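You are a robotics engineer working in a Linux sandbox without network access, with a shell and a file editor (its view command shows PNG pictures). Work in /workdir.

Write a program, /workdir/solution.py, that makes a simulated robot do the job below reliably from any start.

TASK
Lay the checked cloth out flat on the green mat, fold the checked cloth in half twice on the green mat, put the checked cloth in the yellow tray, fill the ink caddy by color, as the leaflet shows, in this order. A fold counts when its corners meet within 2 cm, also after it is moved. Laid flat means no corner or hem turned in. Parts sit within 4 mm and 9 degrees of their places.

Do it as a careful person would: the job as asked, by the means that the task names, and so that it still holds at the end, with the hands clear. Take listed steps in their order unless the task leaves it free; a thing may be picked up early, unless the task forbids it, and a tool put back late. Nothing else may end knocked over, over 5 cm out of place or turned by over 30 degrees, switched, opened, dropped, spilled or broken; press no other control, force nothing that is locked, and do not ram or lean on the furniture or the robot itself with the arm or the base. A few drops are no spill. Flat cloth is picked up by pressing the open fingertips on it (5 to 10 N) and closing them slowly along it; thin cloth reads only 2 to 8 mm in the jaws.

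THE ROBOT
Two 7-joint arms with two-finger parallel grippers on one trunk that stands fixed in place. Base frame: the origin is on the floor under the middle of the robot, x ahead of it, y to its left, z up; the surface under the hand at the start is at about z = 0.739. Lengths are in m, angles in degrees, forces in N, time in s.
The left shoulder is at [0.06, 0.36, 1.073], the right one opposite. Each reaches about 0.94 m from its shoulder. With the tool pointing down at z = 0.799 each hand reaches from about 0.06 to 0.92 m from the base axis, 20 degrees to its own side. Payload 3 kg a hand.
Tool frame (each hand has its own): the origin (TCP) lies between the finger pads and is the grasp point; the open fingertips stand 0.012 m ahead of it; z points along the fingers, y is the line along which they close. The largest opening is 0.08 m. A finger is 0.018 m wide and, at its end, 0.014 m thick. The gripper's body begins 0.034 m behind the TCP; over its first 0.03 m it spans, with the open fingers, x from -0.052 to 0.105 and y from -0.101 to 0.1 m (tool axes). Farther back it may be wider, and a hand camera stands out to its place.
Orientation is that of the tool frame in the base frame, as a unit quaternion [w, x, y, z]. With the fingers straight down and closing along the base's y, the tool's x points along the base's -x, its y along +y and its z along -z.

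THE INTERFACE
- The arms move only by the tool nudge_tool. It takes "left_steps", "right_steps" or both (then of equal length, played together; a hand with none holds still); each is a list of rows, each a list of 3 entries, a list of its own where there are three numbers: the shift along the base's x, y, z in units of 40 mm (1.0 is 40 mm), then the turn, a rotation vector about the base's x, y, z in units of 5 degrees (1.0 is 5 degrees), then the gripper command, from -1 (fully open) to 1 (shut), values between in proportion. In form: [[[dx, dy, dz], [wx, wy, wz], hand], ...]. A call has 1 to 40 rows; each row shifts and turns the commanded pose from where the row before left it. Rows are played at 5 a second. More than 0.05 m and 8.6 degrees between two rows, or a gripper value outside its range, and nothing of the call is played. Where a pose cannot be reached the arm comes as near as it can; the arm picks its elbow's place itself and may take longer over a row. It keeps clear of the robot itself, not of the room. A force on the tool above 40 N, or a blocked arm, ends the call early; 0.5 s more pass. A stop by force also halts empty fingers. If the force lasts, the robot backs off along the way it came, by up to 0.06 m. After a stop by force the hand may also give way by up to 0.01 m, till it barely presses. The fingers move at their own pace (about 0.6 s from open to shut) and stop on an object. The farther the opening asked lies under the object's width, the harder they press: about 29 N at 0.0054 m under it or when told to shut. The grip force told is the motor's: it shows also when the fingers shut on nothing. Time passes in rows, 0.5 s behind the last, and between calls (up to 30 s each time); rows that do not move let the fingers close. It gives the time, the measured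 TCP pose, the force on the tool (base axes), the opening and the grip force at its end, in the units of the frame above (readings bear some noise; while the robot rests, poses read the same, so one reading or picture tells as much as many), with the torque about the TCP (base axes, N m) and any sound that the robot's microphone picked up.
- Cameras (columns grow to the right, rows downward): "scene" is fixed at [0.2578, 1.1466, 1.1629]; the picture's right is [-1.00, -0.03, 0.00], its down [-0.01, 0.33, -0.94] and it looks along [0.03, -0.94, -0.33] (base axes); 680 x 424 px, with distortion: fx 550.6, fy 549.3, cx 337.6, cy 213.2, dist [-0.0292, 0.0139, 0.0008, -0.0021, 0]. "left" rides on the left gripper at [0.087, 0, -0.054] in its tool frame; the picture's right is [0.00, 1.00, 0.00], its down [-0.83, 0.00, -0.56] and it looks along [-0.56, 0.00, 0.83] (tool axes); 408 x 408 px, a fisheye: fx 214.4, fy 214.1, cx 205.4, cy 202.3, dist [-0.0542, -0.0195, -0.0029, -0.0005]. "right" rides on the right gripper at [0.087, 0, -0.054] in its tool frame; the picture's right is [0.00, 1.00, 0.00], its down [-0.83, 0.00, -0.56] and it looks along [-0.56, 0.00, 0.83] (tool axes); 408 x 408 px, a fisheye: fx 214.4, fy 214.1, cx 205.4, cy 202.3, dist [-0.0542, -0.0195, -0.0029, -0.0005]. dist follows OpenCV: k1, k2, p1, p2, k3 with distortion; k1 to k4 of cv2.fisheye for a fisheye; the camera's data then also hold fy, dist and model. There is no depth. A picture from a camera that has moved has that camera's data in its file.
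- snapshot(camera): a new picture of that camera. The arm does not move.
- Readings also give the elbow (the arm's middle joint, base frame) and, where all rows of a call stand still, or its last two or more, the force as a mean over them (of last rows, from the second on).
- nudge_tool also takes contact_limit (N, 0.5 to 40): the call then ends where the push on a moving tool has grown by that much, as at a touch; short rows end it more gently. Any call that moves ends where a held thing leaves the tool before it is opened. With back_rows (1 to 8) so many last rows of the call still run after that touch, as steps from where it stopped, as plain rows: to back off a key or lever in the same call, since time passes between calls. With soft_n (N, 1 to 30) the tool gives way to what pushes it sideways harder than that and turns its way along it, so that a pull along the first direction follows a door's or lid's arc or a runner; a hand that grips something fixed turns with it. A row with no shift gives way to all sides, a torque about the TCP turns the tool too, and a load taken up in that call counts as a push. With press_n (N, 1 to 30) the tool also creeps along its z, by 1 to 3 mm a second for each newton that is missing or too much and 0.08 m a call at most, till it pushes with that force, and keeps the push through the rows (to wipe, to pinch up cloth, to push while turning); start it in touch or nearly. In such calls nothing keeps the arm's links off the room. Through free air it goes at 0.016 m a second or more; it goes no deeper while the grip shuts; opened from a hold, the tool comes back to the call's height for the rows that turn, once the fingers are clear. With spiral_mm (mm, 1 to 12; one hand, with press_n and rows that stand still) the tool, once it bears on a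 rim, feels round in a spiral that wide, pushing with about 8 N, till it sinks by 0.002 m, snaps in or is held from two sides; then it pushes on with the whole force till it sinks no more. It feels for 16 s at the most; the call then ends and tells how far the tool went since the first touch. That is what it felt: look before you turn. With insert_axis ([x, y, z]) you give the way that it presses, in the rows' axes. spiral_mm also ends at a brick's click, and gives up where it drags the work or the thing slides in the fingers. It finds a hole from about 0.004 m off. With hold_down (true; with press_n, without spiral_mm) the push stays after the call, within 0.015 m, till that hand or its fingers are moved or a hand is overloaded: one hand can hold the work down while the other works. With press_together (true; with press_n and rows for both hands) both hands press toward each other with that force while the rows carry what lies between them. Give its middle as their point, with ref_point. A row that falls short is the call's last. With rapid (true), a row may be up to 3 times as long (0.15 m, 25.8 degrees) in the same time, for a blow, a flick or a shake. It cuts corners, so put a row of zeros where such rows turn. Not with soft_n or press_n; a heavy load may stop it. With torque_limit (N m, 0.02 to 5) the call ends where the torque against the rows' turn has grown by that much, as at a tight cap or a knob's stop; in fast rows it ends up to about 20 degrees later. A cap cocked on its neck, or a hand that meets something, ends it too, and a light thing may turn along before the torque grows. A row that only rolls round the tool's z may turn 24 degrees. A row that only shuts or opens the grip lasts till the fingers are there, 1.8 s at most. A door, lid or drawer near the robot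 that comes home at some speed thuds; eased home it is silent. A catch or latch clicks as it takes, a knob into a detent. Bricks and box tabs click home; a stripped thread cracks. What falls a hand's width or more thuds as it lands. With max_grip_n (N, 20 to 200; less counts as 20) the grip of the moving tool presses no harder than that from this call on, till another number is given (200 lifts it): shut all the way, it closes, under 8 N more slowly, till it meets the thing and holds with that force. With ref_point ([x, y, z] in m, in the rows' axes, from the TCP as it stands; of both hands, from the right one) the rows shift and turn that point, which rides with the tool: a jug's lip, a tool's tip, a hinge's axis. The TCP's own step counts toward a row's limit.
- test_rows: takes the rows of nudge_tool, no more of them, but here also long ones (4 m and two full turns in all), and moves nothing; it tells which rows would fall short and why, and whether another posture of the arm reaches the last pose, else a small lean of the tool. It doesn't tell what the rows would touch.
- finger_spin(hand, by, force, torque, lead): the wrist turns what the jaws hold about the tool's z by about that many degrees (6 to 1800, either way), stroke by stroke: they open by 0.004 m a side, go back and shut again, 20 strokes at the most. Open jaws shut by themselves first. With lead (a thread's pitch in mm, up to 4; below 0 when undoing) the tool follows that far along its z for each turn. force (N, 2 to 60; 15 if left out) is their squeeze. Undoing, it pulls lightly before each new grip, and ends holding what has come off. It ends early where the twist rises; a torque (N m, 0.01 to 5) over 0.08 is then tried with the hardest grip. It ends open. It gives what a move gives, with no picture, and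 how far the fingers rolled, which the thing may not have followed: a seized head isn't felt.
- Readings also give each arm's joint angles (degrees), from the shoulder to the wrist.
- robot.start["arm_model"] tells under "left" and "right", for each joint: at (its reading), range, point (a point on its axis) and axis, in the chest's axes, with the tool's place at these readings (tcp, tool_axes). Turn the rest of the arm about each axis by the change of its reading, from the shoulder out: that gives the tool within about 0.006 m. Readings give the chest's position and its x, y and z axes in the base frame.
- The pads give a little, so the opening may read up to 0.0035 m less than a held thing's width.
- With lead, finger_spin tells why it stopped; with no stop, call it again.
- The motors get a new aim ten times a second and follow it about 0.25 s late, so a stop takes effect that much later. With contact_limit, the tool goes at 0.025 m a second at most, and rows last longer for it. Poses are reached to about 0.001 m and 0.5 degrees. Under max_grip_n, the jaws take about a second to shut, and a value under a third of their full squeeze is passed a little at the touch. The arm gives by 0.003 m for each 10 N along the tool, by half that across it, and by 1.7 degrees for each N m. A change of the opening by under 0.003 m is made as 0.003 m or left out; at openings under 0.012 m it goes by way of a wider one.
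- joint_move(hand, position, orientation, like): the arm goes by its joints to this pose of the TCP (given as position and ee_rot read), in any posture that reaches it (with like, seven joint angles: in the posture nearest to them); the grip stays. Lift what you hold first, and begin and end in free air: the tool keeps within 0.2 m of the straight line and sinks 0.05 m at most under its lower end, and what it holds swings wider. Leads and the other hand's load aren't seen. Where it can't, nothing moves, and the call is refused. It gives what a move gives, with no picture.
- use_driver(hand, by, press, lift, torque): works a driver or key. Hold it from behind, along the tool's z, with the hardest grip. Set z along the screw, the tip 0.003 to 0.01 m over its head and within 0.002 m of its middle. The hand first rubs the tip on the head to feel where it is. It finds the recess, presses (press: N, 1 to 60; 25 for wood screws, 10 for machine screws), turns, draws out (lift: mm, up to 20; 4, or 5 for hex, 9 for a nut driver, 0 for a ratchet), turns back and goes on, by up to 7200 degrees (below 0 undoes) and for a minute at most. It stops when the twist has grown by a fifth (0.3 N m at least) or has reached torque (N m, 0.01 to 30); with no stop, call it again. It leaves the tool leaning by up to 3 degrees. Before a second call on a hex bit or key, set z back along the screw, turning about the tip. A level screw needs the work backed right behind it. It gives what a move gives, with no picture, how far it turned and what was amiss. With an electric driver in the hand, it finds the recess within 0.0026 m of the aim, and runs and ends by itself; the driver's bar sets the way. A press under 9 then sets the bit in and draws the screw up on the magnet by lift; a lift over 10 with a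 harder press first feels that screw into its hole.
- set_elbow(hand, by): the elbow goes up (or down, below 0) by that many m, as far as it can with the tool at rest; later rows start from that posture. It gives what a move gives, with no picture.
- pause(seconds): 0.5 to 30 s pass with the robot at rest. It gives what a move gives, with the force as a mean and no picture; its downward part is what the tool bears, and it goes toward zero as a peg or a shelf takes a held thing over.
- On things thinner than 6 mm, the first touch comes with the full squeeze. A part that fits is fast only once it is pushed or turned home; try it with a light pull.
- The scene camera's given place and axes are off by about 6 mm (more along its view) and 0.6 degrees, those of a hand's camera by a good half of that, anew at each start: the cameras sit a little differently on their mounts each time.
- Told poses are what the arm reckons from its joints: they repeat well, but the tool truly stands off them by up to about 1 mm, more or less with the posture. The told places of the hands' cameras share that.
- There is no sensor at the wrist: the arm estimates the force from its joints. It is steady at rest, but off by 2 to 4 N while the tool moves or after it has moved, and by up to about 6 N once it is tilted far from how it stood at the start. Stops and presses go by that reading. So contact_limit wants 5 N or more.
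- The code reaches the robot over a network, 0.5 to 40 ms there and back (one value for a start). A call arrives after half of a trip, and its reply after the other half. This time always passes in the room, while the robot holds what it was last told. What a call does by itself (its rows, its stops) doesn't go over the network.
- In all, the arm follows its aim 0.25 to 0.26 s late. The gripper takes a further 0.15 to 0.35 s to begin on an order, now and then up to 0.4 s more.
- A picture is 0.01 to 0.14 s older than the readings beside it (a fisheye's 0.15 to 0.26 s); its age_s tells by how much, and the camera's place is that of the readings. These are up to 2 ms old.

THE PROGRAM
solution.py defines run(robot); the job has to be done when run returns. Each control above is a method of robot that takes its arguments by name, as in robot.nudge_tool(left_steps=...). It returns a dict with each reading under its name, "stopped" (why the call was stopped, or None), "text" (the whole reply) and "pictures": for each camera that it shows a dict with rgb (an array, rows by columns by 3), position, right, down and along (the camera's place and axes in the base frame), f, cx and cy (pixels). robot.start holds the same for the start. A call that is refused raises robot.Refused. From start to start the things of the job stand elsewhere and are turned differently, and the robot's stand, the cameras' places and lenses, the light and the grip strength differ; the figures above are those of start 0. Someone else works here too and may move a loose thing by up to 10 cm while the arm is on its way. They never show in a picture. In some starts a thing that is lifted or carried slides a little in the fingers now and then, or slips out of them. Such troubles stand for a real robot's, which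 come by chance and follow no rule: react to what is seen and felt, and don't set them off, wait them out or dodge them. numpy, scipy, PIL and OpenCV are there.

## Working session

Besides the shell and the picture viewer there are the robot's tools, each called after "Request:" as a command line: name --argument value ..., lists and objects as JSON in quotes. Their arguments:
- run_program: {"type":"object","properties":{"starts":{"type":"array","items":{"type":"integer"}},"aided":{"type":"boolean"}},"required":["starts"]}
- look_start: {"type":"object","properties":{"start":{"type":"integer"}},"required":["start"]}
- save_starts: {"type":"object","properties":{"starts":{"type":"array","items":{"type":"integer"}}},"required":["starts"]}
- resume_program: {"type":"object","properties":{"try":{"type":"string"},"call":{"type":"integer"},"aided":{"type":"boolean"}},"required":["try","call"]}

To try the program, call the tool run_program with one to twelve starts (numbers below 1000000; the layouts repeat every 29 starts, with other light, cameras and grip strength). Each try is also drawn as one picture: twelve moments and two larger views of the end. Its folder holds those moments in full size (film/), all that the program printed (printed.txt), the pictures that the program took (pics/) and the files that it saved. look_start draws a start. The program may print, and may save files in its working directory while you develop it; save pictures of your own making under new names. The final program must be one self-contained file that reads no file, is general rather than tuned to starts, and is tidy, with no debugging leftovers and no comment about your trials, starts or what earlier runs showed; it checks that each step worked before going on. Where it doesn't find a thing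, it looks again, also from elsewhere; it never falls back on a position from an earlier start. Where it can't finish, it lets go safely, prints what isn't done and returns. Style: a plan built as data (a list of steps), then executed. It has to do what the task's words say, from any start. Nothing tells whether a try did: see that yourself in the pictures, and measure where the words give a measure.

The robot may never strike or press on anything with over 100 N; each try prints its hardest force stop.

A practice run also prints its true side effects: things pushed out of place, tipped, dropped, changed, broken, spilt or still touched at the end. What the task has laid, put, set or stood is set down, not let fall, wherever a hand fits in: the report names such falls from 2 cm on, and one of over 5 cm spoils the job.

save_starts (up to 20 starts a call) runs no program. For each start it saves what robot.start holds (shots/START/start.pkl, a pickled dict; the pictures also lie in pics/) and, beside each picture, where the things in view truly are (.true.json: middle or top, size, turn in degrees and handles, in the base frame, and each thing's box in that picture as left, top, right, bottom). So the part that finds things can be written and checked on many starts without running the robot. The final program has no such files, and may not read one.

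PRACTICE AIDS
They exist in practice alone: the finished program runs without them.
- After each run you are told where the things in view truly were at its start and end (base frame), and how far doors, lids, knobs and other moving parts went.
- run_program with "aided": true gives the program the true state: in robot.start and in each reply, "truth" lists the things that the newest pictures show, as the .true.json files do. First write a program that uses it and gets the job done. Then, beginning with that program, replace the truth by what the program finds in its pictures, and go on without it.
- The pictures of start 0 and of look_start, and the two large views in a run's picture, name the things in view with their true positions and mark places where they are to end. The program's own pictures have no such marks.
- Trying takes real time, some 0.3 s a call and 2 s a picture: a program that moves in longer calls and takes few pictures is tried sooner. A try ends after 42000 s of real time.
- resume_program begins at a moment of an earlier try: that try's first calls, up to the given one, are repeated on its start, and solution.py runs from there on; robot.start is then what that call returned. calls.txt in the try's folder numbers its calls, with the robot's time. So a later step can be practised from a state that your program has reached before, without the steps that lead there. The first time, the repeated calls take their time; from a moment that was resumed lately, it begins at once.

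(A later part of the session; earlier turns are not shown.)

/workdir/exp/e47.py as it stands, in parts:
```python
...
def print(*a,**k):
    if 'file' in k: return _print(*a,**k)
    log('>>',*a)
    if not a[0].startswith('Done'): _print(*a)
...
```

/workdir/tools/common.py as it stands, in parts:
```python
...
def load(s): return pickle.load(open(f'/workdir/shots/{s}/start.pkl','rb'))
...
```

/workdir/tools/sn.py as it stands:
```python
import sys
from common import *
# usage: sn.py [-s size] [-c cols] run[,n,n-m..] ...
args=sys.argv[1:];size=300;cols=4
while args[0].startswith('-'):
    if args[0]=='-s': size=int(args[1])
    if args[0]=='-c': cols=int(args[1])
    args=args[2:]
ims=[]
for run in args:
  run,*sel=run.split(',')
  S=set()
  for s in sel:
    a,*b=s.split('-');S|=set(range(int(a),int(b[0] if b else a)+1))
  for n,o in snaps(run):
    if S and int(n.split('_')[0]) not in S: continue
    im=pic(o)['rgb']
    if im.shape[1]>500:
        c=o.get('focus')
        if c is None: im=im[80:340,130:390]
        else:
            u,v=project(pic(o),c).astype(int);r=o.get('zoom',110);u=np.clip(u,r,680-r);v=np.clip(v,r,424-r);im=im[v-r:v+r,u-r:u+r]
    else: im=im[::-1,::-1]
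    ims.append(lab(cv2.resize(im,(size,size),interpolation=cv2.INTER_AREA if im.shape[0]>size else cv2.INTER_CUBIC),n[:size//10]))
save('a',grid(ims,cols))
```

Request:
run_program --starts '[4,15,20,33,44,49]' --aided true

```text
start 4: the program ran to its end; ended at 105 s after 63 calls; force stops 3, the hardest at 57 N; side effects: none; picture: runs/120_start4/film.png
truly, at the start (base frame, m): checked cloth middle [0.459, 0.283, 0.761], its own corners [[0.43, 0.4, 0.743], [0.415, 0.201, 0.745], [0.528, 0.315, 0.743], [0.445, 0.331, 0.752]], 25% lying open; green mat top [0.61, -0.038, 0.744], turned -83.0 degrees; yellow tray top [0.729, 0.317, 0.746], turned -102.0 degrees; pink ink cube middle [0.5, -0.355, 0.753], turned -6.0 degrees; pink dauber middle [0.592, -0.385, 0.768], turned -74.0 degrees; pink ink refill middle [0.61, -0.32, 0.772], turned -174.0 degrees; yellow ink cube middle [0.474, -0.425, 0.753], turned 15.0 degrees; yellow dauber middle [0.569, -0.329, 0.768], turned -80.0 degrees; yellow ink refill middle [0.499, -0.478, 0.772], turned 162.0 degrees; blue ink cube middle [0.558, -0.269, 0.753], turned 104.0 degrees; blue dauber middle [0.641, -0.384, 0.768], turned 95.0 degrees; blue ink refill middle [0.518, -0.402, 0.772], turned 6.0 degrees; oak ink caddy middle [0.744, -0.349, 0.753], turned -83.0 degrees; yellow tray middle [0.729, 0.317, 0.756], turned -102.0 degrees; folded blue baby t-shirt middle [0.537, 0.552, 0.771]; folded blue baby t-shirt middle [0.532, 0.546, 0.752]
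truly, at the end (base frame, m): checked cloth middle [0.56, 0.115, 0.758], its own corners [[0.453, 0.242, 0.767], [0.527, -0.016, 0.746], [0.572, -0.003, 0.748], [0.528, 0.138, 0.745]], 43% lying open; green mat top [0.61, -0.038, 0.744], turned -83.0 degrees; yellow tray top [0.729, 0.317, 0.746], turned -102.0 degrees; pink ink cube middle [0.5, -0.355, 0.753], turned -6.0 degrees; pink ink refill middle [0.61, -0.32, 0.772], turned -174.0 degrees; yellow ink cube middle [0.474, -0.425, 0.753], turned 15.0 degrees; yellow dauber middle [0.569, -0.329, 0.768], turned -80.0 degrees; yellow ink refill middle [0.499, -0.478, 0.772], turned 162.0 degrees; blue ink cube middle [0.558, -0.269, 0.753], turned 104.0 degrees; blue dauber middle [0.641, -0.384, 0.768], turned 95.0 degrees; blue ink refill middle [0.518, -0.402, 0.772], turned 6.0 degrees; ink caddy leaflet middle [0.929, -0.032, 0.875], turned -89.0 degrees; folded blue baby t-shirt middle [0.537, 0.552, 0.771]; folded blue baby t-shirt middle [0.532, 0.546, 0.752]; yellow tray middle [0.729, 0.317, 0.756], turned -102.0 degrees; oak ink caddy middle [0.744, -0.349, 0.753], turned -83.0 degrees
Trouble: a hand met something on its way
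Not done: lay the cloth out flat on the mat

start 15: the program ran to its end; ended at 143 s after 82 calls; force stops 2, the hardest at 53 N; side effects: none; picture: runs/120_start15/film.png
truly, at the start (base frame, m): checked cloth middle [0.547, 0.201, 0.765], its own corners [[0.527, 0.331, 0.75], [0.519, 0.13, 0.749], [0.642, 0.208, 0.747], [0.578, 0.262, 0.747]], 26% lying open; green mat top [0.688, -0.1, 0.749], turned -86.0 degrees; yellow tray top [0.824, 0.239, 0.751], turned -95.0 degrees; pink ink cube middle [0.557, -0.442, 0.757], turned 174.0 degrees; pink dauber middle [0.677, -0.5, 0.773], turned -111.0 degrees; pink ink refill middle [0.663, -0.362, 0.777], turned -86.0 degrees; yellow ink cube middle [0.575, -0.513, 0.757], turned -66.0 degrees; yellow dauber middle [0.609, -0.378, 0.773], turned -64.0 degrees; yellow ink refill middle [0.675, -0.407, 0.777], turned -60.0 degrees; blue ink cube middle [0.546, -0.364, 0.757], turned -92.0 degrees; blue dauber middle [0.627, -0.434, 0.773], turned -62.0 degrees; blue ink refill middle [0.638, -0.322, 0.777], turned -125.0 degrees; yellow tray middle [0.824, 0.239, 0.761], turned -95.0 degrees
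truly, at the end (base frame, m): checked cloth middle [0.605, -0.056, 0.757], its own corners [[0.678, 0.12, 0.748], [0.541, -0.083, 0.75], [0.539, -0.231, 0.759], [0.722, -0.014, 0.749]], 52% lying open; green mat top [0.688, -0.1, 0.749], turned -86.0 degrees; yellow tray top [0.824, 0.239, 0.751], turned -95.0 degrees; pink ink cube middle [0.557, -0.442, 0.757], turned 174.0 degrees; pink dauber middle [0.677, -0.5, 0.773], turned -111.0 degrees; pink ink refill middle [0.663, -0.362, 0.777], turned -86.0 degrees; yellow ink cube middle [0.575, -0.513, 0.757], turned -66.0 degrees; yellow dauber middle [0.609, -0.378, 0.773], turned -64.0 degrees; yellow ink refill middle [0.675, -0.407, 0.777], turned -60.0 degrees; blue ink cube middle [0.546, -0.364, 0.757], turned -92.0 degrees; blue dauber middle [0.627, -0.434, 0.773], turned -62.0 degrees; blue ink refill middle [0.638, -0.322, 0.777], turned -125.0 degrees; ink caddy leaflet middle [1.036, -0.1, 0.879], turned -99.0 degrees; yellow tray middle [0.824, 0.239, 0.761], turned -95.0 degrees; folded blue baby t-shirt middle [0.645, 0.493, 0.775]; folded blue baby t-shirt middle [0.64, 0.486, 0.756]
Trouble: the fingers get no hold of the cloth
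Not done: lay the cloth out flat on the mat

start 20: the program ran to its end; ended at 277 s after 157 calls; force stops 0; side effects: none; picture: runs/120_start20/film.png
truly, at the start (base frame, m): checked cloth middle [0.365, -0.148, 0.772], its own corners [[0.359, -0.089, 0.749], [0.354, -0.134, 0.746], [0.391, -0.185, 0.747], [0.411, -0.096, 0.746]], 22% lying open; green mat top [0.472, -0.456, 0.747], turned -86.0 degrees; yellow tray top [0.594, -0.098, 0.749], turned -84.0 degrees; pink ink cube middle [0.314, -0.757, 0.756], turned 128.0 degrees; pink dauber middle [0.401, -0.723, 0.771], turned -113.0 degrees; pink ink refill middle [0.326, -0.813, 0.775], turned 95.0 degrees; yellow ink cube middle [0.376, -0.866, 0.756], turned -80.0 degrees; yellow dauber middle [0.467, -0.869, 0.771], turned 129.0 degrees; yellow ink refill middle [0.474, -0.804, 0.775], turned 166.0 degrees; blue ink cube middle [0.314, -0.697, 0.756], turned 89.0 degrees; blue dauber middle [0.461, -0.751, 0.771], turned -101.0 degrees; blue ink refill middle [0.33, -0.9, 0.775], turned 113.0 degrees; folded blue baby t-shirt middle [0.429, 0.137, 0.774]; folded blue baby t-shirt middle [0.424, 0.13, 0.755]; oak ink caddy middle [0.589, -0.774, 0.756], turned -86.0 degrees; ink caddy leaflet middle [0.809, -0.489, 0.878], turned -95.0 degrees
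truly, at the end (base frame, m): checked cloth middle [0.437, -0.492, 0.759], its own corners [[0.439, -0.556, 0.748], [0.457, -0.421, 0.757], [0.399, -0.406, 0.752], [0.422, -0.569, 0.751]], 29% lying open; green mat top [0.472, -0.456, 0.747], turned -86.0 degrees; yellow tray top [0.594, -0.098, 0.749], turned -84.0 degrees; pink ink cube middle [0.314, -0.757, 0.756], turned 128.0 degrees; pink dauber middle [0.401, -0.723, 0.771], turned -113.0 degrees; pink ink refill middle [0.326, -0.813, 0.775], turned 95.0 degrees; yellow ink cube middle [0.376, -0.866, 0.756], turned -80.0 degrees; yellow dauber middle [0.467, -0.869, 0.771], turned 129.0 degrees; yellow ink refill middle [0.474, -0.804, 0.775], turned 166.0 degrees; blue ink cube middle [0.314, -0.697, 0.756], turned 89.0 degrees; blue dauber middle [0.461, -0.751, 0.771], turned -101.0 degrees; blue ink refill middle [0.33, -0.9, 0.775], turned 113.0 degrees; ink caddy leaflet middle [0.809, -0.489, 0.878], turned -95.0 degrees; folded blue baby t-shirt middle [0.429, 0.137, 0.774]; folded blue baby t-shirt middle [0.424, 0.13, 0.755]; yellow tray middle [0.594, -0.098, 0.759], turned -84.0 degrees
Trouble: the cloth does not open out
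Not done: lay the cloth out flat on the mat

start 33: the program ran to its end; ended at 281 s after 155 calls; force stops 0; side effects: none; picture: runs/120_start33/film.png
truly, at the start (base frame, m): checked cloth middle [0.459, 0.283, 0.761], its own corners [[0.43, 0.4, 0.743], [0.415, 0.201, 0.745], [0.528, 0.315, 0.743], [0.445, 0.331, 0.752]], 25% lying open; green mat top [0.61, -0.038, 0.744], turned -83.0 degrees; yellow tray top [0.729, 0.317, 0.746], turned -102.0 degrees; pink ink cube middle [0.5, -0.355, 0.753], turned -6.0 degrees; pink dauber middle [0.592, -0.385, 0.768], turned -74.0 degrees; pink ink refill middle [0.61, -0.32, 0.772], turned -174.0 degrees; yellow ink cube middle [0.474, -0.425, 0.753], turned 15.0 degrees; yellow dauber middle [0.569, -0.329, 0.768], turned -80.0 degrees; yellow ink refill middle [0.499, -0.478, 0.772], turned 162.0 degrees; blue ink cube middle [0.558, -0.269, 0.753], turned 104.0 degrees; blue dauber middle [0.641, -0.384, 0.768], turned 95.0 degrees; blue ink refill middle [0.518, -0.402, 0.772], turned 6.0 degrees; oak ink caddy middle [0.744, -0.349, 0.753], turned -83.0 degrees; yellow tray middle [0.729, 0.317, 0.756], turned -102.0 degrees; ink caddy leaflet middle [0.929, -0.032, 0.875], turned -89.0 degrees
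truly, at the end (base frame, m): checked cloth middle [0.538, 0.118, 0.755], its own corners [[0.533, 0.25, 0.743], [0.503, 0.03, 0.759], [0.593, 0.0, 0.745], [0.527, 0.101, 0.751]], 30% lying open; green mat top [0.61, -0.038, 0.744], turned -83.0 degrees; yellow tray top [0.729, 0.317, 0.746], turned -102.0 degrees; pink ink cube middle [0.5, -0.355, 0.753], turned -6.0 degrees; pink ink refill middle [0.61, -0.32, 0.772], turned -174.0 degrees; yellow ink cube middle [0.474, -0.425, 0.753], turned 15.0 degrees; yellow dauber middle [0.569, -0.329, 0.768], turned -80.0 degrees; yellow ink refill middle [0.499, -0.478, 0.772], turned 162.0 degrees; blue ink cube middle [0.558, -0.269, 0.753], turned 104.0 degrees; blue dauber middle [0.641, -0.384, 0.768], turned 95.0 degrees; blue ink refill middle [0.518, -0.402, 0.772], turned 6.0 degrees; ink caddy leaflet middle [0.929, -0.032, 0.875], turned -89.0 degrees; folded blue baby t-shirt middle [0.537, 0.552, 0.771]; folded blue baby t-shirt middle [0.532, 0.546, 0.752]; yellow tray middle [0.729, 0.317, 0.756], turned -102.0 degrees; oak ink caddy middle [0.744, -0.349, 0.753], turned -83.0 degrees
Trouble: the cloth does not open out
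Not done: lay the cloth out flat on the mat

start 44: the program ran to its end; ended at 165 s after 95 calls; force stops 1, the hardest at 50 N; side effects: none; picture: runs/120_start44/film.png
truly, at the start (base frame, m): checked cloth middle [0.547, 0.201, 0.765], its own corners [[0.527, 0.331, 0.75], [0.519, 0.13, 0.749], [0.642, 0.207, 0.747], [0.578, 0.262, 0.747]], 26% lying open; green mat top [0.688, -0.1, 0.749], turned -86.0 degrees; yellow tray top [0.824, 0.239, 0.751], turned -95.0 degrees; pink ink cube middle [0.557, -0.442, 0.757], turned 174.0 degrees; pink dauber middle [0.677, -0.501, 0.773], turned -111.0 degrees; pink ink refill middle [0.663, -0.362, 0.777], turned -86.0 degrees; yellow ink cube middle [0.575, -0.513, 0.757], turned -66.0 degrees; yellow dauber middle [0.609, -0.378, 0.773], turned -64.0 degrees; yellow ink refill middle [0.675, -0.407, 0.777], turned -60.0 degrees; blue ink cube middle [0.546, -0.364, 0.757], turned -92.0 degrees; blue dauber middle [0.627, -0.434, 0.773], turned -62.0 degrees; blue ink refill middle [0.638, -0.322, 0.777], turned -125.0 degrees; yellow tray middle [0.824, 0.239, 0.761], turned -95.0 degrees; folded blue baby t-shirt middle [0.645, 0.493, 0.775]; folded blue baby t-shirt middle [0.64, 0.486, 0.756]; oak ink caddy middle [0.806, -0.418, 0.758], turned -86.0 degrees
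truly, at the end (base frame, m): checked cloth middle [0.672, 0.007, 0.756], its own corners [[0.587, 0.115, 0.747], [0.692, 0.08, 0.757], [0.73, -0.159, 0.753], [0.661, 0.091, 0.773]], 30% lying open; green mat top [0.688, -0.1, 0.749], turned -86.0 degrees; yellow tray top [0.824, 0.239, 0.751], turned -95.0 degrees; pink ink cube middle [0.557, -0.442, 0.757], turned 174.0 degrees; pink dauber middle [0.677, -0.501, 0.773], turned -111.0 degrees; pink ink refill middle [0.663, -0.362, 0.777], turned -86.0 degrees; yellow ink cube middle [0.575, -0.513, 0.757], turned -66.0 degrees; yellow dauber middle [0.609, -0.378, 0.773], turned -64.0 degrees; yellow ink refill middle [0.675, -0.407, 0.777], turned -60.0 degrees; blue ink cube middle [0.546, -0.364, 0.757], turned -92.0 degrees; blue dauber middle [0.627, -0.434, 0.773], turned -62.0 degrees; blue ink refill middle [0.638, -0.322, 0.777], turned -125.0 degrees; ink caddy leaflet middle [1.036, -0.1, 0.879], turned -99.0 degrees; yellow tray middle [0.824, 0.239, 0.761], turned -95.0 degrees; folded blue baby t-shirt middle [0.645, 0.493, 0.775]; folded blue baby t-shirt middle [0.64, 0.486, 0.756]
Trouble: a hand met something on its way
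Not done: lay the cloth out flat on the mat

start 49: the program ran to its end; ended at 287 s after 157 calls; force stops 1, the hardest at 40 N; side effects: none; picture: runs/120_start49/film.png
truly, at the start (base frame, m): checked cloth middle [0.365, -0.148, 0.772], its own corners [[0.359, -0.089, 0.749], [0.354, -0.134, 0.746], [0.391, -0.185, 0.747], [0.411, -0.096, 0.746]], 22% lying open; green mat top [0.472, -0.456, 0.747], turned -86.0 degrees; yellow tray top [0.594, -0.097, 0.749], turned -84.0 degrees; pink ink cube middle [0.315, -0.757, 0.756], turned 128.0 degrees; pink dauber middle [0.401, -0.723, 0.771], turned -113.0 degrees; pink ink refill middle [0.326, -0.813, 0.775], turned 95.0 degrees; yellow ink cube middle [0.376, -0.866, 0.756], turned -80.0 degrees; yellow dauber middle [0.467, -0.869, 0.771], turned 129.0 degrees; yellow ink refill middle [0.474, -0.804, 0.775], turned 166.0 degrees; blue ink cube middle [0.314, -0.697, 0.756], turned 89.0 degrees; blue dauber middle [0.461, -0.751, 0.771], turned -101.0 degrees; blue ink refill middle [0.33, -0.9, 0.775], turned 113.0 degrees; yellow tray middle [0.594, -0.097, 0.759], turned -84.0 degrees; folded blue baby t-shirt middle [0.429, 0.137, 0.774]; folded blue baby t-shirt middle [0.424, 0.13, 0.755]
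truly, at the end (base frame, m): checked cloth middle [0.438, -0.495, 0.761], its own corners [[0.399, -0.572, 0.751], [0.483, -0.394, 0.758], [0.423, -0.382, 0.755], [0.369, -0.527, 0.757]], 29% lying open; green mat top [0.472, -0.456, 0.747], turned -86.0 degrees; yellow tray top [0.594, -0.097, 0.749], turned -84.0 degrees; pink ink cube middle [0.315, -0.757, 0.756], turned 128.0 degrees; pink dauber middle [0.401, -0.723, 0.771], turned -113.0 degrees; pink ink refill middle [0.326, -0.813, 0.775], turned 95.0 degrees; yellow ink cube middle [0.376, -0.866, 0.756], turned -80.0 degrees; yellow dauber middle [0.467, -0.869, 0.771], turned 129.0 degrees; yellow ink refill middle [0.474, -0.804, 0.775], turned 166.0 degrees; blue ink cube middle [0.314, -0.697, 0.756], turned 89.0 degrees; blue dauber middle [0.461, -0.751, 0.771], turned -101.0 degrees; blue ink refill middle [0.33, -0.9, 0.775], turned 113.0 degrees; ink caddy leaflet middle [0.809, -0.489, 0.878], turned -95.0 degrees; folded blue baby t-shirt middle [0.429, 0.137, 0.774]; folded blue baby t-shirt middle [0.424, 0.13, 0.755]; yellow tray middle [0.594, -0.097, 0.759], turned -84.0 degrees
Trouble: the cloth does not open out
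Not done: lay the cloth out flat on the mat
```

```bash
cd /workdir && for s in 4 15 20 33 44 49; do echo == $s; grep -v -e survey -e " pinch " -e let_go runs/120_start$s/log.txt | cut -c1-150; done
```

```text
== 4
>> Done: find the mat and the table's edge
   sight [12] at [-115,331] size [128,158] yaw 40.3 area 0.21 gaps [1,33,7,24]
   sight [13] at [-111,329] size [135,153] yaw -26.6 area 0.21 gaps [29,3,41,4]
70 c42 #15 take_tip l3.4 [[-144,467,7],[-170,281,0],[-36,361,-1],[-106,416,9]] 0.25
85 c47 #16 trail l3.4 [[-135,330,38],[-75,60,3],[-36,80,4],[-74,238,-1]] 0.39
   sight [17] at [-46,152] size [137,143] yaw 24.8 area 0.20 gaps [41,2,1,20]
   !! 91.8 travel.move.glide stopped in row 5 (right hand): the force on the tool passed its limit at 43 N (the readings are from after the
92 c52 #18 take_tip l3.4 [[-134,338,37],[-74,65,3],[-38,87,3],[-72,243,-1]] 0.39
92 c53 #19 spread l3.4 [[-134,338,37],[-74,65,3],[-38,87,3],[-72,243,-1]] 0.39
>> Trouble: a hand met something on its way
   !! 93.1 attempt.release.glide stopped in row 4 (left hand): the force on the tool passed its limit at 57 N (the readings are from after the 
   !! 94.6 attempt.release.glide stopped in row 5 (right hand): the force on the tool passed its limit at 47 N (the readings are from after the
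   sight [20, 21] at [-46,163] size [144,236] yaw 15.3 area 0.38 gaps [14,29,3,22]
>> Not done: lay the cloth out flat on the mat
== 15
>> Done: find the mat and the table's edge
   sight [12] at [-122,317] size [162,126] yaw -42.5 area 0.21 gaps [6,5,38,23]
   sight [13] at [-119,314] size [166,123] yaw -41.9 area 0.21 gaps [12,4,36,24]
74 c45 #15 take_tip l2.6 [[-111,415,38],[-164,254,3],[-28,310,0],[-98,390,10]] 0.26
88 c50 #16 trail l2.6 [[-11,326,24],[-144,117,3],[-123,-19,13],[6,194,2]] 0.48
   sight [17] at [-80,133] size [152,270] yaw -40.8 area 0.41 gaps [47,6,41,7]
   sight [19] at [-84,125] size [154,263] yaw -41.1 area 0.41 gaps [39,4,43,5]
128 c71 #21 take_tip l2.6 r0.0 [[-2,321,25],[-144,110,2],[-125,-31,12],[12,203,3]] 0.52
128 c72 #22 spread l2.6 r0.0 [[-2,321,25],[-144,110,2],[-125,-31,12],[12,203,3]] 0.52
>> Trouble: the fingers get no hold of the cloth
   !! 130.4 attempt.release.glide stopped in row 8 (right hand): the force on the tool passed its limit at 53 N (the readings are from after the
   !! 131.9 attempt.release.glide stopped in row 6 (left hand): the force on the tool passed its limit at 50 N (the readings are from after the 
   sight [23, 24] at [-76,40] size [154,324] yaw -39.9 area 0.50 gaps [53,1,54,26]
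>> Not done: lay the cloth out flat on the mat
== 20
>> Done: find the mat and the table's edge
   sight [12] at [-86,316] size [120,140] yaw -42.9 area 0.18 gaps [28,1,15,3]
   sight [13] at [-84,318] size [122,138] yaw -44.7 area 0.19 gaps [21,0,3,4]
73 c44 #15 take_tip r3.6 [[-58,370,0],[-92,340,0],[-67,282,0],[-25,363,0]] 0.2
87 c48 #16 trail r3.0 [[2,-32,2],[33,64,12],[-60,100,2],[-136,-25,2]] 0.31
   sight [17] at [-36,-10] size [122,216] yaw -12.1 area 0.28 gaps [17,4,39,3]
109 c59 #19 take_tip l7.3 r3.0 [[6,-35,3],[32,65,12],[-45,100,12],[-135,-27,2]] 0.28
126 c68 #21 trail l6.6 [[-28,119,2],[-28,241,0],[-84,298,18],[-58,150,3]] 0.31
   sight [22] at [-10,164] size [112,172] yaw -0.5 area 0.20 gaps [27,18,18,7]
144 c80 #24 take_tip l6.6 r2.6 [[-34,112,2],[-29,241,0],[-84,299,18],[-57,153,3]] 0.29
162 c89 #26 trail r2.6 [[-71,-72,8],[16,62,11],[-38,138,3],[-84,-15,21]] 0.31
   sight [27] at [-34,19] size [116,209] yaw 6.6 area 0.26 gaps [32,5,4,23]
181 c100 #29 take_tip l2.6 r2.6 [[-72,-71,7],[17,62,11],[-52,108,2],[-76,-14,22]] 0.27
197 c109 #31 trail l2.6 [[-18,125,2],[-20,242,0],[-55,286,0],[-33,111,4]] 0.3
   sight [32] at [-17,175] size [91,221] yaw 1.5 area 0.22 gaps [14,15,12,20]
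220 c122 #34 take_tip l2.6 r6.6 [[-11,121,2],[-20,245,0],[-56,286,0],[-24,102,3]] 0.27
237 c131 #36 trail r5.9 [[-40,-99,2],[-11,39,11],[-70,59,2],[-56,-110,7]] 0.3
   sight [37] at [-31,-11] size [113,215] yaw 7.3 area 0.26 gaps [15,5,38,9]
261 c143 #39 take_tip l3.6 r5.9 [[-40,-99,2],[-11,35,11],[-59,49,8],[-56,-110,7]] 0.26
263 c147 #41 spread l3.6 [[-39,-97,2],[-11,35,11],[-59,49,8],[-57,-109,5]] 0.28
>> Trouble: the cloth does not open out
   sight [42, 43] at [-30,-33] size [113,242] yaw -0.5 area 0.29 gaps [27,5,4,35]
>> Not done: lay the cloth out flat on the mat
== 33
>> Done: find the mat and the table's edge
   sight [12] at [-118,330] size [126,160] yaw 40.1 area 0.21 gaps [3,35,6,24]
   sight [13] at [-113,328] size [135,156] yaw -26.0 area 0.21 gaps [29,1,41,4]
74 c43 #15 take_tip l3.3 [[-131,459,-1],[-173,272,-1],[-41,359,-1],[-113,388,1]] 0.26
89 c48 #16 trail l3.3 [[-147,279,12],[-61,84,2],[-17,29,1],[-39,245,-1]] 0.38
   sight [17] at [-31,149] size [119,259] yaw 15.4 area 0.33 gaps [14,25,25,18]
108 c59 #19 take_tip l3.3 r4.8 [[-146,280,12],[-53,77,1],[-8,28,10],[-38,244,-1]] 0.35
126 c68 #21 trail r4.8 [[-111,202,13],[-116,14,2],[-85,-120,12],[-10,95,2]] 0.46
   sight [22] at [-57,31] size [152,271] yaw -8.7 area 0.40 gaps [28,3,60,1]
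154 c81 #24 take_tip l10.7 r4.8 [[-95,175,9],[-115,18,2],[-85,-120,13],[-10,95,2]] 0.44
172 c90 #26 trail l10.4 [[-46,306,16],[-98,108,1],[-67,-14,2],[-19,151,1]] 0.37
   sight [27] at [-45,140] size [114,263] yaw -4.1 area 0.30 gaps [9,9,19,44]
191 c100 #29 take_tip l10.4 r4.1 [[-46,306,19],[-98,90,5],[-65,-17,1],[-20,139,1]] 0.37
209 c109 #31 trail r3.0 [[-60,153,1],[-61,-48,1],[22,-110,2],[8,78,3]] 0.38
   sight [32] at [-42,15] size [125,255] yaw -8.7 area 0.34 gaps [16,4,41,1]
229 c120 #34 take_tip l1.9 r3.3 [[-60,137,1],[-64,-49,1],[22,-109,2],[6,76,3]] 0.38
246 c129 #36 trail l1.9 [[-45,294,-1],[-106,83,16],[-10,28,3],[-67,151,7]] 0.31
   sight [37] at [-53,148] size [107,236] yaw 24.5 area 0.27 gaps [1,46,26,10]
267 c141 #39 take_tip l1.9 r4.1 [[-45,294,-1],[-100,80,15],[-15,61,5],[-67,148,8]] 0.28
270 c145 #41 spread r4.1 [[-44,295,-1],[-100,80,15],[-15,61,4],[-67,147,7]] 0.28
>> Trouble: the cloth does not open out
   sight [42, 43] at [-61,174] size [110,261] yaw 18.5 area 0.30 gaps [2,47,26,3]
>> Not done: lay the cloth out flat on the mat
== 44
>> Done: find the mat and the table's edge
   sight [12] at [-121,317] size [165,127] yaw -43.4 area 0.22 gaps [8,5,39,24]
   sight [13] at [-118,316] size [168,124] yaw -43.0 area 0.22 gaps [13,5,36,23]
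68 c43 #15 take_tip l2.6 [[-115,427,27],[-158,247,0],[-28,315,-1],[-107,394,4]] 0.27
82 c48 #16 trail l2.6 [[-6,314,11],[-42,72,1],[-77,-34,12],[4,180,4]] 0.43
   sight [17] at [-78,129] size [129,282] yaw -9.6 area 0.35 gaps [23,54,21,20]
100 c58 #19 take_tip l2.6 r2.2 [[-6,315,12],[-40,70,1],[-77,-5,1],[6,180,3]] 0.4
114 c64 #20 stretch l2.6 r2.2 -> 0.312 [[-82,202,15],[9,48,3],[-131,-111,4],[-4,96,1]] 0.42
   sight [22] at [-115,20] size [153,237] yaw -32.2 area 0.36 gaps [15,7,75,5]
140 c80 #24 take_tip l3.2 r2.2 [[-91,208,10],[-11,49,1],[-131,-111,4],[-4,80,16]] 0.41
   !! 146.9 draw.move.glide stopped in row 1 (left hand): the force on the tool passed its limit at 50 N (the readings are from after the 
147 c84 #25 stretch l3.4 r2.4 [[-75,208,82],[4,163,277],[12,-48,291],[-33,175,299]] 0.18
147 c85 #26 spread l3.4 r2.4 [[-75,206,81],[4,163,277],[12,-48,292],[-33,175,299]] 0.18
>> Trouble: a hand met something on its way
   sight [27, 28] at [-2,81] size [102,276] yaw 12.1 area 0.29 gaps [30,1,27,27]
>> Not done: lay the cloth out flat on the mat
== 49
   !! 38.4 feel_mat.touch_down.glide stopped in row 9 (right hand): the force on the tool passed its limit at 40 N (the readings are from after the
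>> Done: find the mat and the table's edge
   sight [12] at [-87,317] size [127,143] yaw -44.1 area 0.20 gaps [25,1,20,7]
   sight [13] at [-85,317] size [137,125] yaw 44.4 area 0.19 gaps [1,4,6,21]
70 c43 #15 take_tip r3.0 [[-61,377,0],[-92,341,-1],[-68,278,-1],[-11,372,-1]] 0.21
84 c47 #16 trail r2.7 [[-54,-105,1],[14,77,11],[-53,83,3],[-139,-20,17]] 0.37
   sight [17] at [-32,-13] size [141,224] yaw -3.0 area 0.33 gaps [25,6,47,1]
106 c58 #19 take_tip l3.9 r2.7 [[-54,-105,1],[-13,68,12],[-45,87,19],[-137,-19,16]] 0.31
123 c67 #21 trail l3.9 [[31,122,1],[-38,304,2],[-73,292,27],[-81,130,15]] 0.34
   sight [22] at [4,205] size [142,229] yaw 9.8 area 0.35 gaps [6,36,37,12]
142 c78 #24 take_tip l3.9 r5.1 [[27,117,8],[-37,305,3],[-73,291,27],[-74,125,16]] 0.3
159 c87 #26 trail r4.8 [[-77,-111,15],[29,71,1],[-23,110,1],[-135,-24,14]] 0.34
   sight [27] at [-20,-8] size [153,201] yaw -24.1 area 0.32 gaps [46,10,27,6]
186 c99 #29 take_tip l4.2 r4.8 [[-78,-109,15],[27,73,5],[-35,90,11],[-128,-18,16]] 0.29
203 c108 #31 trail l4.2 [[-3,135,1],[-46,307,-1],[-74,291,18],[-54,187,1]] 0.29
   sight [32] at [-10,206] size [108,222] yaw 13.8 area 0.26 gaps [9,30,34,15]
221 c120 #34 take_tip l4.5 r4.2 [[-6,130,6],[-39,309,-1],[-73,288,18],[-66,176,1]] 0.26
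238 c129 #36 trail r4.2 [[-81,-115,4],[5,76,13],[-34,97,4],[-109,-64,8]] 0.28
   sight [37] at [-31,-14] size [110,211] yaw 1.4 area 0.25 gaps [18,7,31,24]
268 c143 #39 take_tip l3.9 r4.2 [[-80,-115,5],[-8,56,13],[-44,74,3],[-107,-64,10]] 0.25
271 c147 #41 spread l3.9 [[-80,-110,5],[-8,56,14],[-45,74,3],[-107,-63,10]] 0.27
>> Trouble: the cloth does not open out
   sight [42, 43] at [-34,-40] size [123,234] yaw -20.3 area 0.30 gaps [29,9,23,5]
>> Not done: lay the cloth out flat on the mat
```

```bash
cd /workdir && ls -d runs/09[3-9]* runs/10[0-3]* | tr '\n' ' '; awk '/^def hrep/,0' runs/097_start4/solution.py | cut -c1-220; for s in runs/097_start*; do echo == $s; grep -v -e survey -e " pinch " -e let_go -e sight $s/log.txt | cut -c1-150; done; cd tools; python3 sn.py -s 260 -c 6 120_start20,13,17,22,27,32,37 120_start33,13,17,22,27,32,37 120_start44,13,17,19,20,22,25 120_start4,13,16,17,18 120_start15,17,21
```

```text
runs/093_start1 runs/093_start10 runs/093_start13 runs/093_start21 runs/093_start3 runs/093_start8 runs/094_start15 runs/094_start20 runs/094_start4 runs/095_start4 runs/096_start15 runs/096_start4 runs/097_start15 runs/097_start20 runs/097_start4 runs/098_start15 runs/099_start4 runs/100_start0 runs/100_start1 runs/100_start10 runs/100_start12 runs/100_start13 runs/100_start17 runs/100_start2 runs/100_start21 runs/100_start24 runs/100_start3 runs/100_start7 runs/100_start8 runs/101_start0 runs/101_start1 runs/101_start10 runs/101_start12 runs/101_start13 runs/101_start21 runs/101_start3 runs/101_start7 runs/101_start8 runs/102_start0 runs/102_start1 runs/102_start10 runs/102_start12 runs/102_start21 runs/102_start3 runs/102_start7 runs/102_start8 runs/103_start4 def hrep(t,tag):
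    scene(t.arms,tag,zoom=130,quietly=True);log('%.0f'%t.arms.state['clock'],'c%d'%_CALLS[0],'#%d'%_N[0],tag,loc(t),TRUTH['checked cloth']['lies_open'])
def inward_at(sight,tip):
    near=sight.grid.xy[sight.mask&(np.linalg.norm(sight.grid.xy-tip,axis=-1)<0.045)]
    return unit(near.mean(0)-tip)
def is_clear(t,pose):
    corners=pose.p+pose.r.apply(BODY_CORNERS);x,y=t.mat.local(corners).T;z=corners[:,2]-t.z
    return (x-z/LEAFLET_SLOPE).max()<0.185 and not np.any((y<-0.21)&(z<0.07))
class Sp:
    def __init__(s,c): s.c=c;s.t=c.table;s.a=c.arms;s.f=c.fingers
    def grip(s,hand,sight,tip,swings,W=0.05):
        t=s.t;inward=inward_at(sight,tip);spot=tip+(W/2+0.016)*inward
        if t.mat.local(tip)[0]<t.edge+0.003: return
        for sw in swings:
            r=t.leaning(hand,[spot],angle_of(inward)+90*SIDE[hand]+sw)
            p=on_tips(spot,t.mat_z,r)
            if not t.shortfall(hand,[spot],r) and is_clear(t,p): log('   grip',hand,mm(t.mat.local(tip)),'inward %.0f'%angle_of(inward),sw);return p
    def take(s,hand,p,W=0.05):
        s.f.hover({hand:p},W,0.13);s.f.pinch({hand:p},W);s.a.picture(hand)
        return s.f.holding([hand])
    def take_tip(s,hand,look,pick):
        for W in (0.06,0.076):
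            sight=Sight(s.t,[s.t.look_at(hand,*look)])
            if s.take(hand,s.grip(hand,sight,pick(sight.outline),(0,20,-20,40,-40,60,-60,180),W),W): return
        raise Trouble('missed')
    def stretch(s,x,h,yaw):
        t,a,f=s.t,s.a,s.f;lane=t.mat.shifted(s.c.HOME)
        span=np.linalg.norm(a.pose('left').p-a.pose('right').p)
        def pose(k,sp): return on_tips(lane.world([x,SIDE[k]*sp/2+0.03]),t.mat_z+h,facing(t.mat.yaw-SIDE[k]*yaw))
        a.lift(HANDS,0.1)
        f.draw({k:pose(k,span) for k in HANDS},0.15)
        hrep(t,'hang')
        st=a.glide({k:pose(k,0.4) for k in HANDS},0.025,contact_limit=6)
        sp=np.linalg.norm(a.pose('left').p-a.pose('right').p)
        log('   span %.3f %.3f'%(span,sp),bool(st),[a.state[k+'_contact_force'] for k in HANDS],[a.opening(k) for k in HANDS])
        hrep(t,'stretched')
        return sp-0.012
    def spread(s,sight):
        t,a,f,c=s.t,s.a,s.f,s.c;mat=t.mat
        first='left' if mat.centre[1]>-0.05 else 'right';second=OTHER[first];sd=SIDE[first]
        order=np.argsort(-np.linalg.norm(sight.outline-sight.middle,axis=1))[::5]
        p=next(filter(None,(s.grip(first,sight,sight.outline[k],(0,180)) for k in order)))
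        t.make_room(first,p.p);t.make_room(first,mat.world([0,0.08-0.22*sd]));s.take(first,p)
        a.lift([first],0.2)
        way=[a.within_reach(first,on_tips(mat.world([-0.05,0.09+sd*y]),t.mat_z+np.interp(y,[-0.24,0.14,0.2],[0.42,0.05,0.02]),facing(mat.yaw))) for y in np.linspace(-0.24,0.2,24)]
        f.draw({first:way[0]},0.15);hrep(t,'hang');f.carry({first:way});hrep(t,'laid1')
        s.take_tip(second,(mat.world([-0.05,0.09-0.17*sd]),0.25,mat.yaw),lambda o:o[np.linalg.norm(o-a.pose(first).p[:2],axis=1).argmax()])
        span=s.stretch(0.0,0.28,20)
        lane=mat.shifted([0,0.06])
        def lay(xs,hs,yaw,span):
            up={k:t.leaning(k,lane.world([[x,SIDE[k]*span/2] for x in xs]),mat.yaw-SIDE[k]*yaw) for k in HANDS}
            o=np.argsort(xs)
            ways={k:[on_tips(lane.world([x,SIDE[k]*span/2]),t.mat_z+np.interp(x,np.array(xs)[o],np.array(hs)[o]),up[k]) for x in np.linspace(xs[0],xs[-1],24)] for k in HANDS}
            f.draw({k:w[0] for k,w in ways.items()});f.carry(ways)
        lay([0.11,-0.1,-0.16],[0.25,0.05,0.02],20,span);hrep(t,'laid2')
        f.let_go([first],-mat.axes[0])
        s.take_tip(first,(mat.world([0.03,0.06+0.08*sd]),0.25,mat.yaw-45*sd),lambda o:o[mat.local(o)[:,0].argmax()])
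        span=s.stretch(-0.15,0.32,45)
        lane=mat.shifted(c.HOME)
        lay([-0.2,0.03,0.09],[0.28,0.04,0.015],45,span);hrep(t,'laid3')
        for k in HANDS: f.unpleat([k],heading(mat.yaw+45*SIDE[k]))
        hrep(t,'end')
_mr=Table.make_room
Table.make_room=lambda s,h,xy: None if not s.arms.asked_opening[OTHER[h]] else _mr(s,h,xy)
def run(robot):
    a=Arms(robot);t=Table(a);t.survey();t.edge=-0.2045;c=Cloth(t)
    Sp(c).spread(c.look([t.mat.world([-0.08,0.33])],0.3))
    s=c.look_at_mat()
run = quiet(run)
== runs/097_start15
   grip right [-139,431] inward -82 0
78 c44 #15 hang [[-191,250,402],[-106,211,169],[-92,314,104],[-196,295,241]] 0.15
84 c46 #16 laid1 [[-80,-148,10],[-11,85,3],[37,197,15],[-161,40,5]] 0.53
   grip left [44,191] inward -93 0
112 c61 #20 hang [[-46,-115,262],[67,85,118],[6,215,270],[-45,37,127]] 0.27
   span 0.267 0.299 True [[0.8, -3.9, 0.8], [-1.1, 6.2, 0.4]] [0.0022, 0.0029]
114 c63 #21 stretched [[-49,-127,259],[52,81,125],[4,233,271],[-40,47,151]] 0.26
122 c66 #22 laid2 [[-180,-130,2],[-8,71,34],[-154,227,10],[-94,51,2]] 0.52
   grip right [8,57] inward 171 0
148 c84 #27 hang [[-201,-131,137],[-132,-32,315],[-136,168,309],[-175,115,137]] 0.22
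   span 0.183 0.188 True [[0.3, -2.7, -0.4], [0.2, 4.5, 0.7]] [0.0021, 0.0021]
149 c86 #28 stretched [[-181,-133,134],[-132,-33,314],[-136,170,309],[-175,115,137]] 0.22
156 c89 #29 laid3 [[-111,-164,15],[104,-55,14],[105,136,8],[-110,84,18]] 0.79
162 c94 #30 unpleat 2.1 sides [252, 235, 232, 257] top 29 0.82
168 c99 #31 unpleat sides [253, 260, 259, 256] top 18 0.9
168 c100 #32 end [[-113,-159,15],[139,-92,12],[152,167,12],[-93,93,18]] 0.9
== runs/097_start20
   grip right [-79,408] inward -93 0
71 c42 #15 hang [[-58,295,350],[19,357,213],[-29,330,164],[-116,295,310]] 0.12
77 c44 #16 laid1 [[-67,-47,2],[29,97,11],[-61,103,2],[-126,-14,3]] 0.37
   grip left [-34,119] inward -94 -40
   !! 105.7 draw.move.glide stopped in row 1 (left hand): the force on the tool passed its limit at 60 N (the readings are from after the 
== runs/097_start4
   grip left [-124,444] inward -92 0
75 c44 #15 hang [[-147,-126,367],[-121,-107,166],[-13,-40,175],[-112,-54,372]] 0.19
81 c46 #16 laid1 [[-135,324,19],[-107,50,3],[15,166,1],[-47,266,2]] 0.46
   grip right [-107,50] inward 62 0
108 c60 #20 hang [[-88,165,251],[-3,-64,264],[46,-2,86],[22,209,226]] 0.32
   span 0.204 0.214 True [[2.0, -5.0, -0.4], [-0.3, 5.5, -1.3]] [0.0034, 0.0024]
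110 c62 #21 stretched [[-95,175,263],[-4,-69,262],[60,2,88],[27,214,226]] 0.36
117 c65 #22 laid2 [[-189,185,1],[-162,-65,1],[58,-24,10],[-86,218,22]] 0.67
   grip left [58,-24] inward 170 0
149 c83 #27 hang [[-188,-91,96],[-145,-46,297],[-152,154,315],[-177,171,87]] 0.19
   span 0.177 0.188 True [[1.4, -2.3, 0.4], [0.0, 3.3, -0.8]] [0.0024, 0.0024]
150 c85 #28 stretched [[-179,-89,95],[-144,-52,298],[-152,160,316],[-179,169,89]] 0.19
157 c88 #29 laid3 [[-141,-139,12],[101,-81,1],[88,124,10],[-154,134,20]] 0.84
162 c93 #30 unpleat 2.4 sides [274, 247, 254, 285] top 36 0.89
168 c98 #31 unpleat sides [275, 287, 287, 283] top 20 0.95
168 c99 #32 end [[-141,-138,12],[146,-119,4],[133,168,6],[-148,137,20]] 0.95
```

View /workdir/v/a.png

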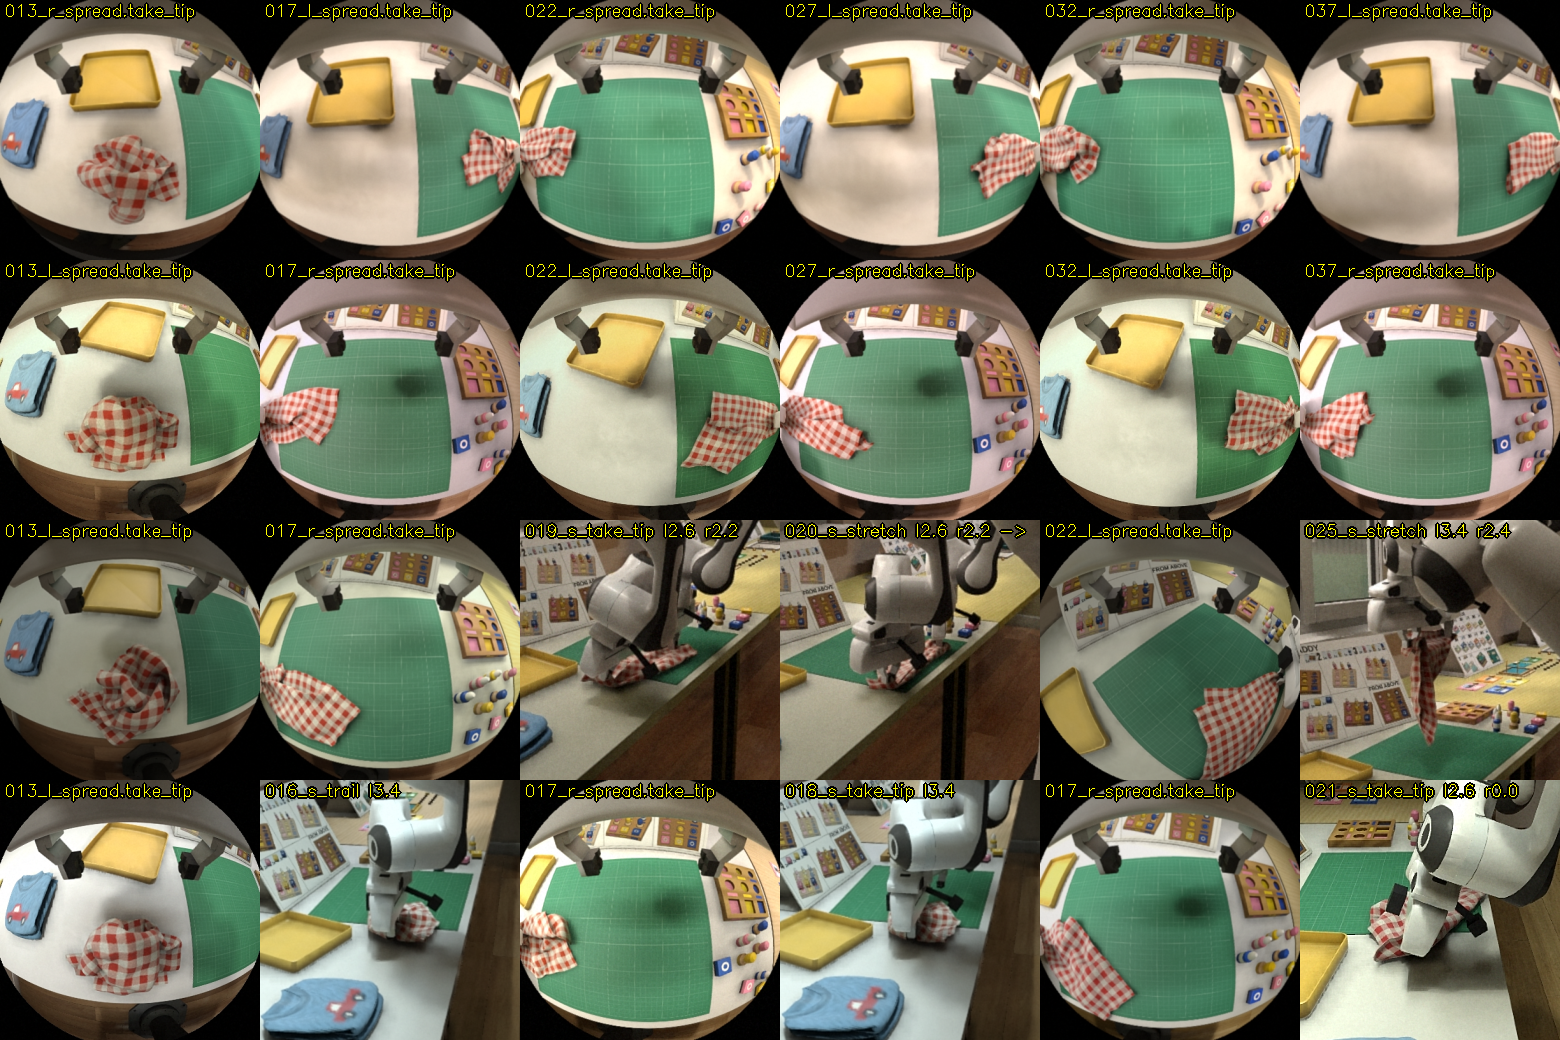

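```bash
cd /workdir && for s in 098_start15 099_start4 103_start4 107_start4 108_start4 109_start4 118_start4; do echo == $s; grep -e HALF -e ALL4 -e CRASH runs/$s/log.txt | cut -c1-130; done
```

```text
== 098_start15
== 099_start4
== 103_start4
243 c45 #10 let_go HALF [[-13,-30,-7],[23,-30,-6]] top 24 0.49
261 c52 #11 pat HALF [[-11,-29,-6],[23,-30,-5]] top 15 0.5
284 c64 #14 slide HALF [[-14,8,-30],[-27,-26,-5]] top 15 0.5
305 c78 #16 take_overhang 3.6 HALF [[-32,10,-8],[-28,-25,-5]] top 38 0.49
318 c83 #18 fold_again ALL4 42 [[10,20,4],[-16,-7,0],[17,10,20]] x683 top 25 0.25
348 c98 #22 slide ALL4 45 [[5,-23,3],[9,16,-3],[-7,-19,20]] x371 top 24 0.27
368 c112 #24 take_overhang 3.4 ALL4 77 [[7,-25,-9],[-4,12,-51],[-1,-27,16]] x386 top 51 0.25
368 c114 #26 stow 3.4 ALL4 77 [[7,-25,-9],[-4,12,-51],[-1,-27,16]] x386 top 51 0.25
>> CRASH Trouble('the fingers did not catch all layers of the cloth') [('stow', 1161), ('_t', 2064), ('_w', 2022), ('take_overhang
== 107_start4
== 108_start4
313 c42 #12 draw HALF [[-23,-5,-5],[-34,-31,-28]] top 186
321 c46 #13 let_go HALF [[-11,-14,-8],[20,-10,-7]] top 23 0.49
340 c53 #14 pat HALF [[-12,-14,-8],[21,-11,-7]] top 14 0.5
366 c69 #19 slide HALF [[3,9,-24],[-9,-20,-7]] top 15 0.49
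388 c83 #21 take_overhang 3.6 HALF [[-24,7,-23],[-9,-20,-6]] top 45 0.48
400 c88 #23 fold_again ALL4 36 [[-16,15,3],[-23,-5,0],[1,7,24]] x680 top 27 0.26
429 c105 #28 slide ALL4 40 [[18,0,11],[13,19,4],[-1,-5,33]] x375 top 25 0.26
455 c120 #30 take_overhang 3.6 ALL4 69 [[16,0,-26],[-2,19,-57],[1,-9,6]] x385 top 48 0.26
== 109_start4
== 118_start4
379 c69 #21 let_go HALF [[-12,-7,-7],[-8,-1,-5]] top 29 0.48
397 c76 #22 pat HALF [[-13,-7,-7],[-5,-1,-5]] top 26 0.5
419 c88 #25 slide HALF [[6,11,-23],[-2,6,-5]] top 26 0.49
441 c102 #27 take_overhang 3.6 HALF [[-12,22,-20],[-2,5,-5]] top 40 0.47
454 c107 #29 fold_again ALL4 36 [[-27,7,5],[-32,13,0],[-2,17,19]] x680 top 51 0.26
484 c122 #33 slide ALL4 36 [[17,11,17],[25,9,14],[7,-13,33]] x382 top 45 0.27
504 c136 #35 take_overhang 3.4 ALL4 49 [[7,12,-12],[-4,10,-29],[-8,-20,10]] x384 top 42 0.26
504 c138 #37 stow 3.4 ALL4 49 [[7,12,-12],[-4,10,-29],[-8,-20,10]] x384 top 42 0.26
```

```bash
cd /workdir && python3 - <<'E'
import pickle,numpy as np,glob,json
np.set_printoptions(precision=3,suppress=True,linewidth=200)
L=pickle.load(open('exp/layouts.pkl','rb'))
print(type(L), list(L[0].keys()) if isinstance(L[0],dict) else L[0])
import re
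for s in range(29):
    T={};sh=[]
    for f in glob.glob('shots/%d/pics/*.true.json'%s):
        d=json.load(open(f)); d=d if isinstance(d,list) else d.get('things') or list(d.values())[0]
        for t in d:
            T[t['name']]=t
            if 'shirt' in t['name']: sh.append(t)
    if not sh or 'green mat' not in T or 'checked cloth' not in T: print(s,'-');continue
    m=T['green mat'];c=np.array((m.get('top') or m.get('centre'))[:2]);a=np.radians(m['yaw']+90);R=np.array([[np.cos(a),np.sin(a)],[-np.sin(a),np.cos(a)]])
    t=max(sh,key=lambda t:t['centre'][2])
    C=np.array(T['checked cloth']['own_corners']);l=(C[:,:2]-c)@R.T;o=np.argsort(-l[:,1])[:2]
    print(s,(np.array(t['centre'][:2])-c)@R.T,t.get('size'),t.get('yaw'),np.c_[l[o],C[o,2]-m['top'][2]].ravel())
E
```

```text
<class 'dict'> ['checked cloth', 'green mat', 'yellow tray', 'pink ink cube', 'pink dauber', 'pink ink refill', 'yellow ink cube', 'yellow dauber', 'yellow ink refill', 'blue ink cube', 'blue dauber', 'blue ink refill', 'ink caddy leaflet', 'oak ink caddy', 'folded blue baby t-shirt']
0 -
1 [0.    0.594] None None [ 0.031  0.49  -0.001 -0.213  0.49  -0.066]
2 -
3 -
4 [-0.001  0.594] None None [-0.125  0.457 -0.001 -0.119  0.386  0.008]
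5 -
6 -
7 -
8 -
9 -
10 -
11 -
12 [-0.007  0.594] None None [-0.222  0.493 -0.057  0.035  0.465 -0.001]
13 [-0.001  0.594] None None [ 0.013  0.507  0.009 -0.216  0.484 -0.079]
14 [-0.007  0.594] None None [-0.214  0.496 -0.063  0.03   0.479 -0.001]
15 -
16 [-0.007  0.594] None None [-0.222  0.474 -0.049  0.042  0.466 -0.001]
17 -
18 -
19 [-0.004  0.594] None None [ 0.03   0.499 -0.001 -0.216  0.496 -0.064]
20 [-0.002  0.595] None None [-0.087  0.374  0.002 -0.036  0.363 -0.001]
21 -
22 -
23 -
24 -
25 -
26 [-0.006  0.594] None None [-0.219  0.514 -0.066  0.027  0.506 -0.001]
27 [-0.002  0.595] None None [-0.216  0.546 -0.05   0.038  0.515  0.029]
28 -
```

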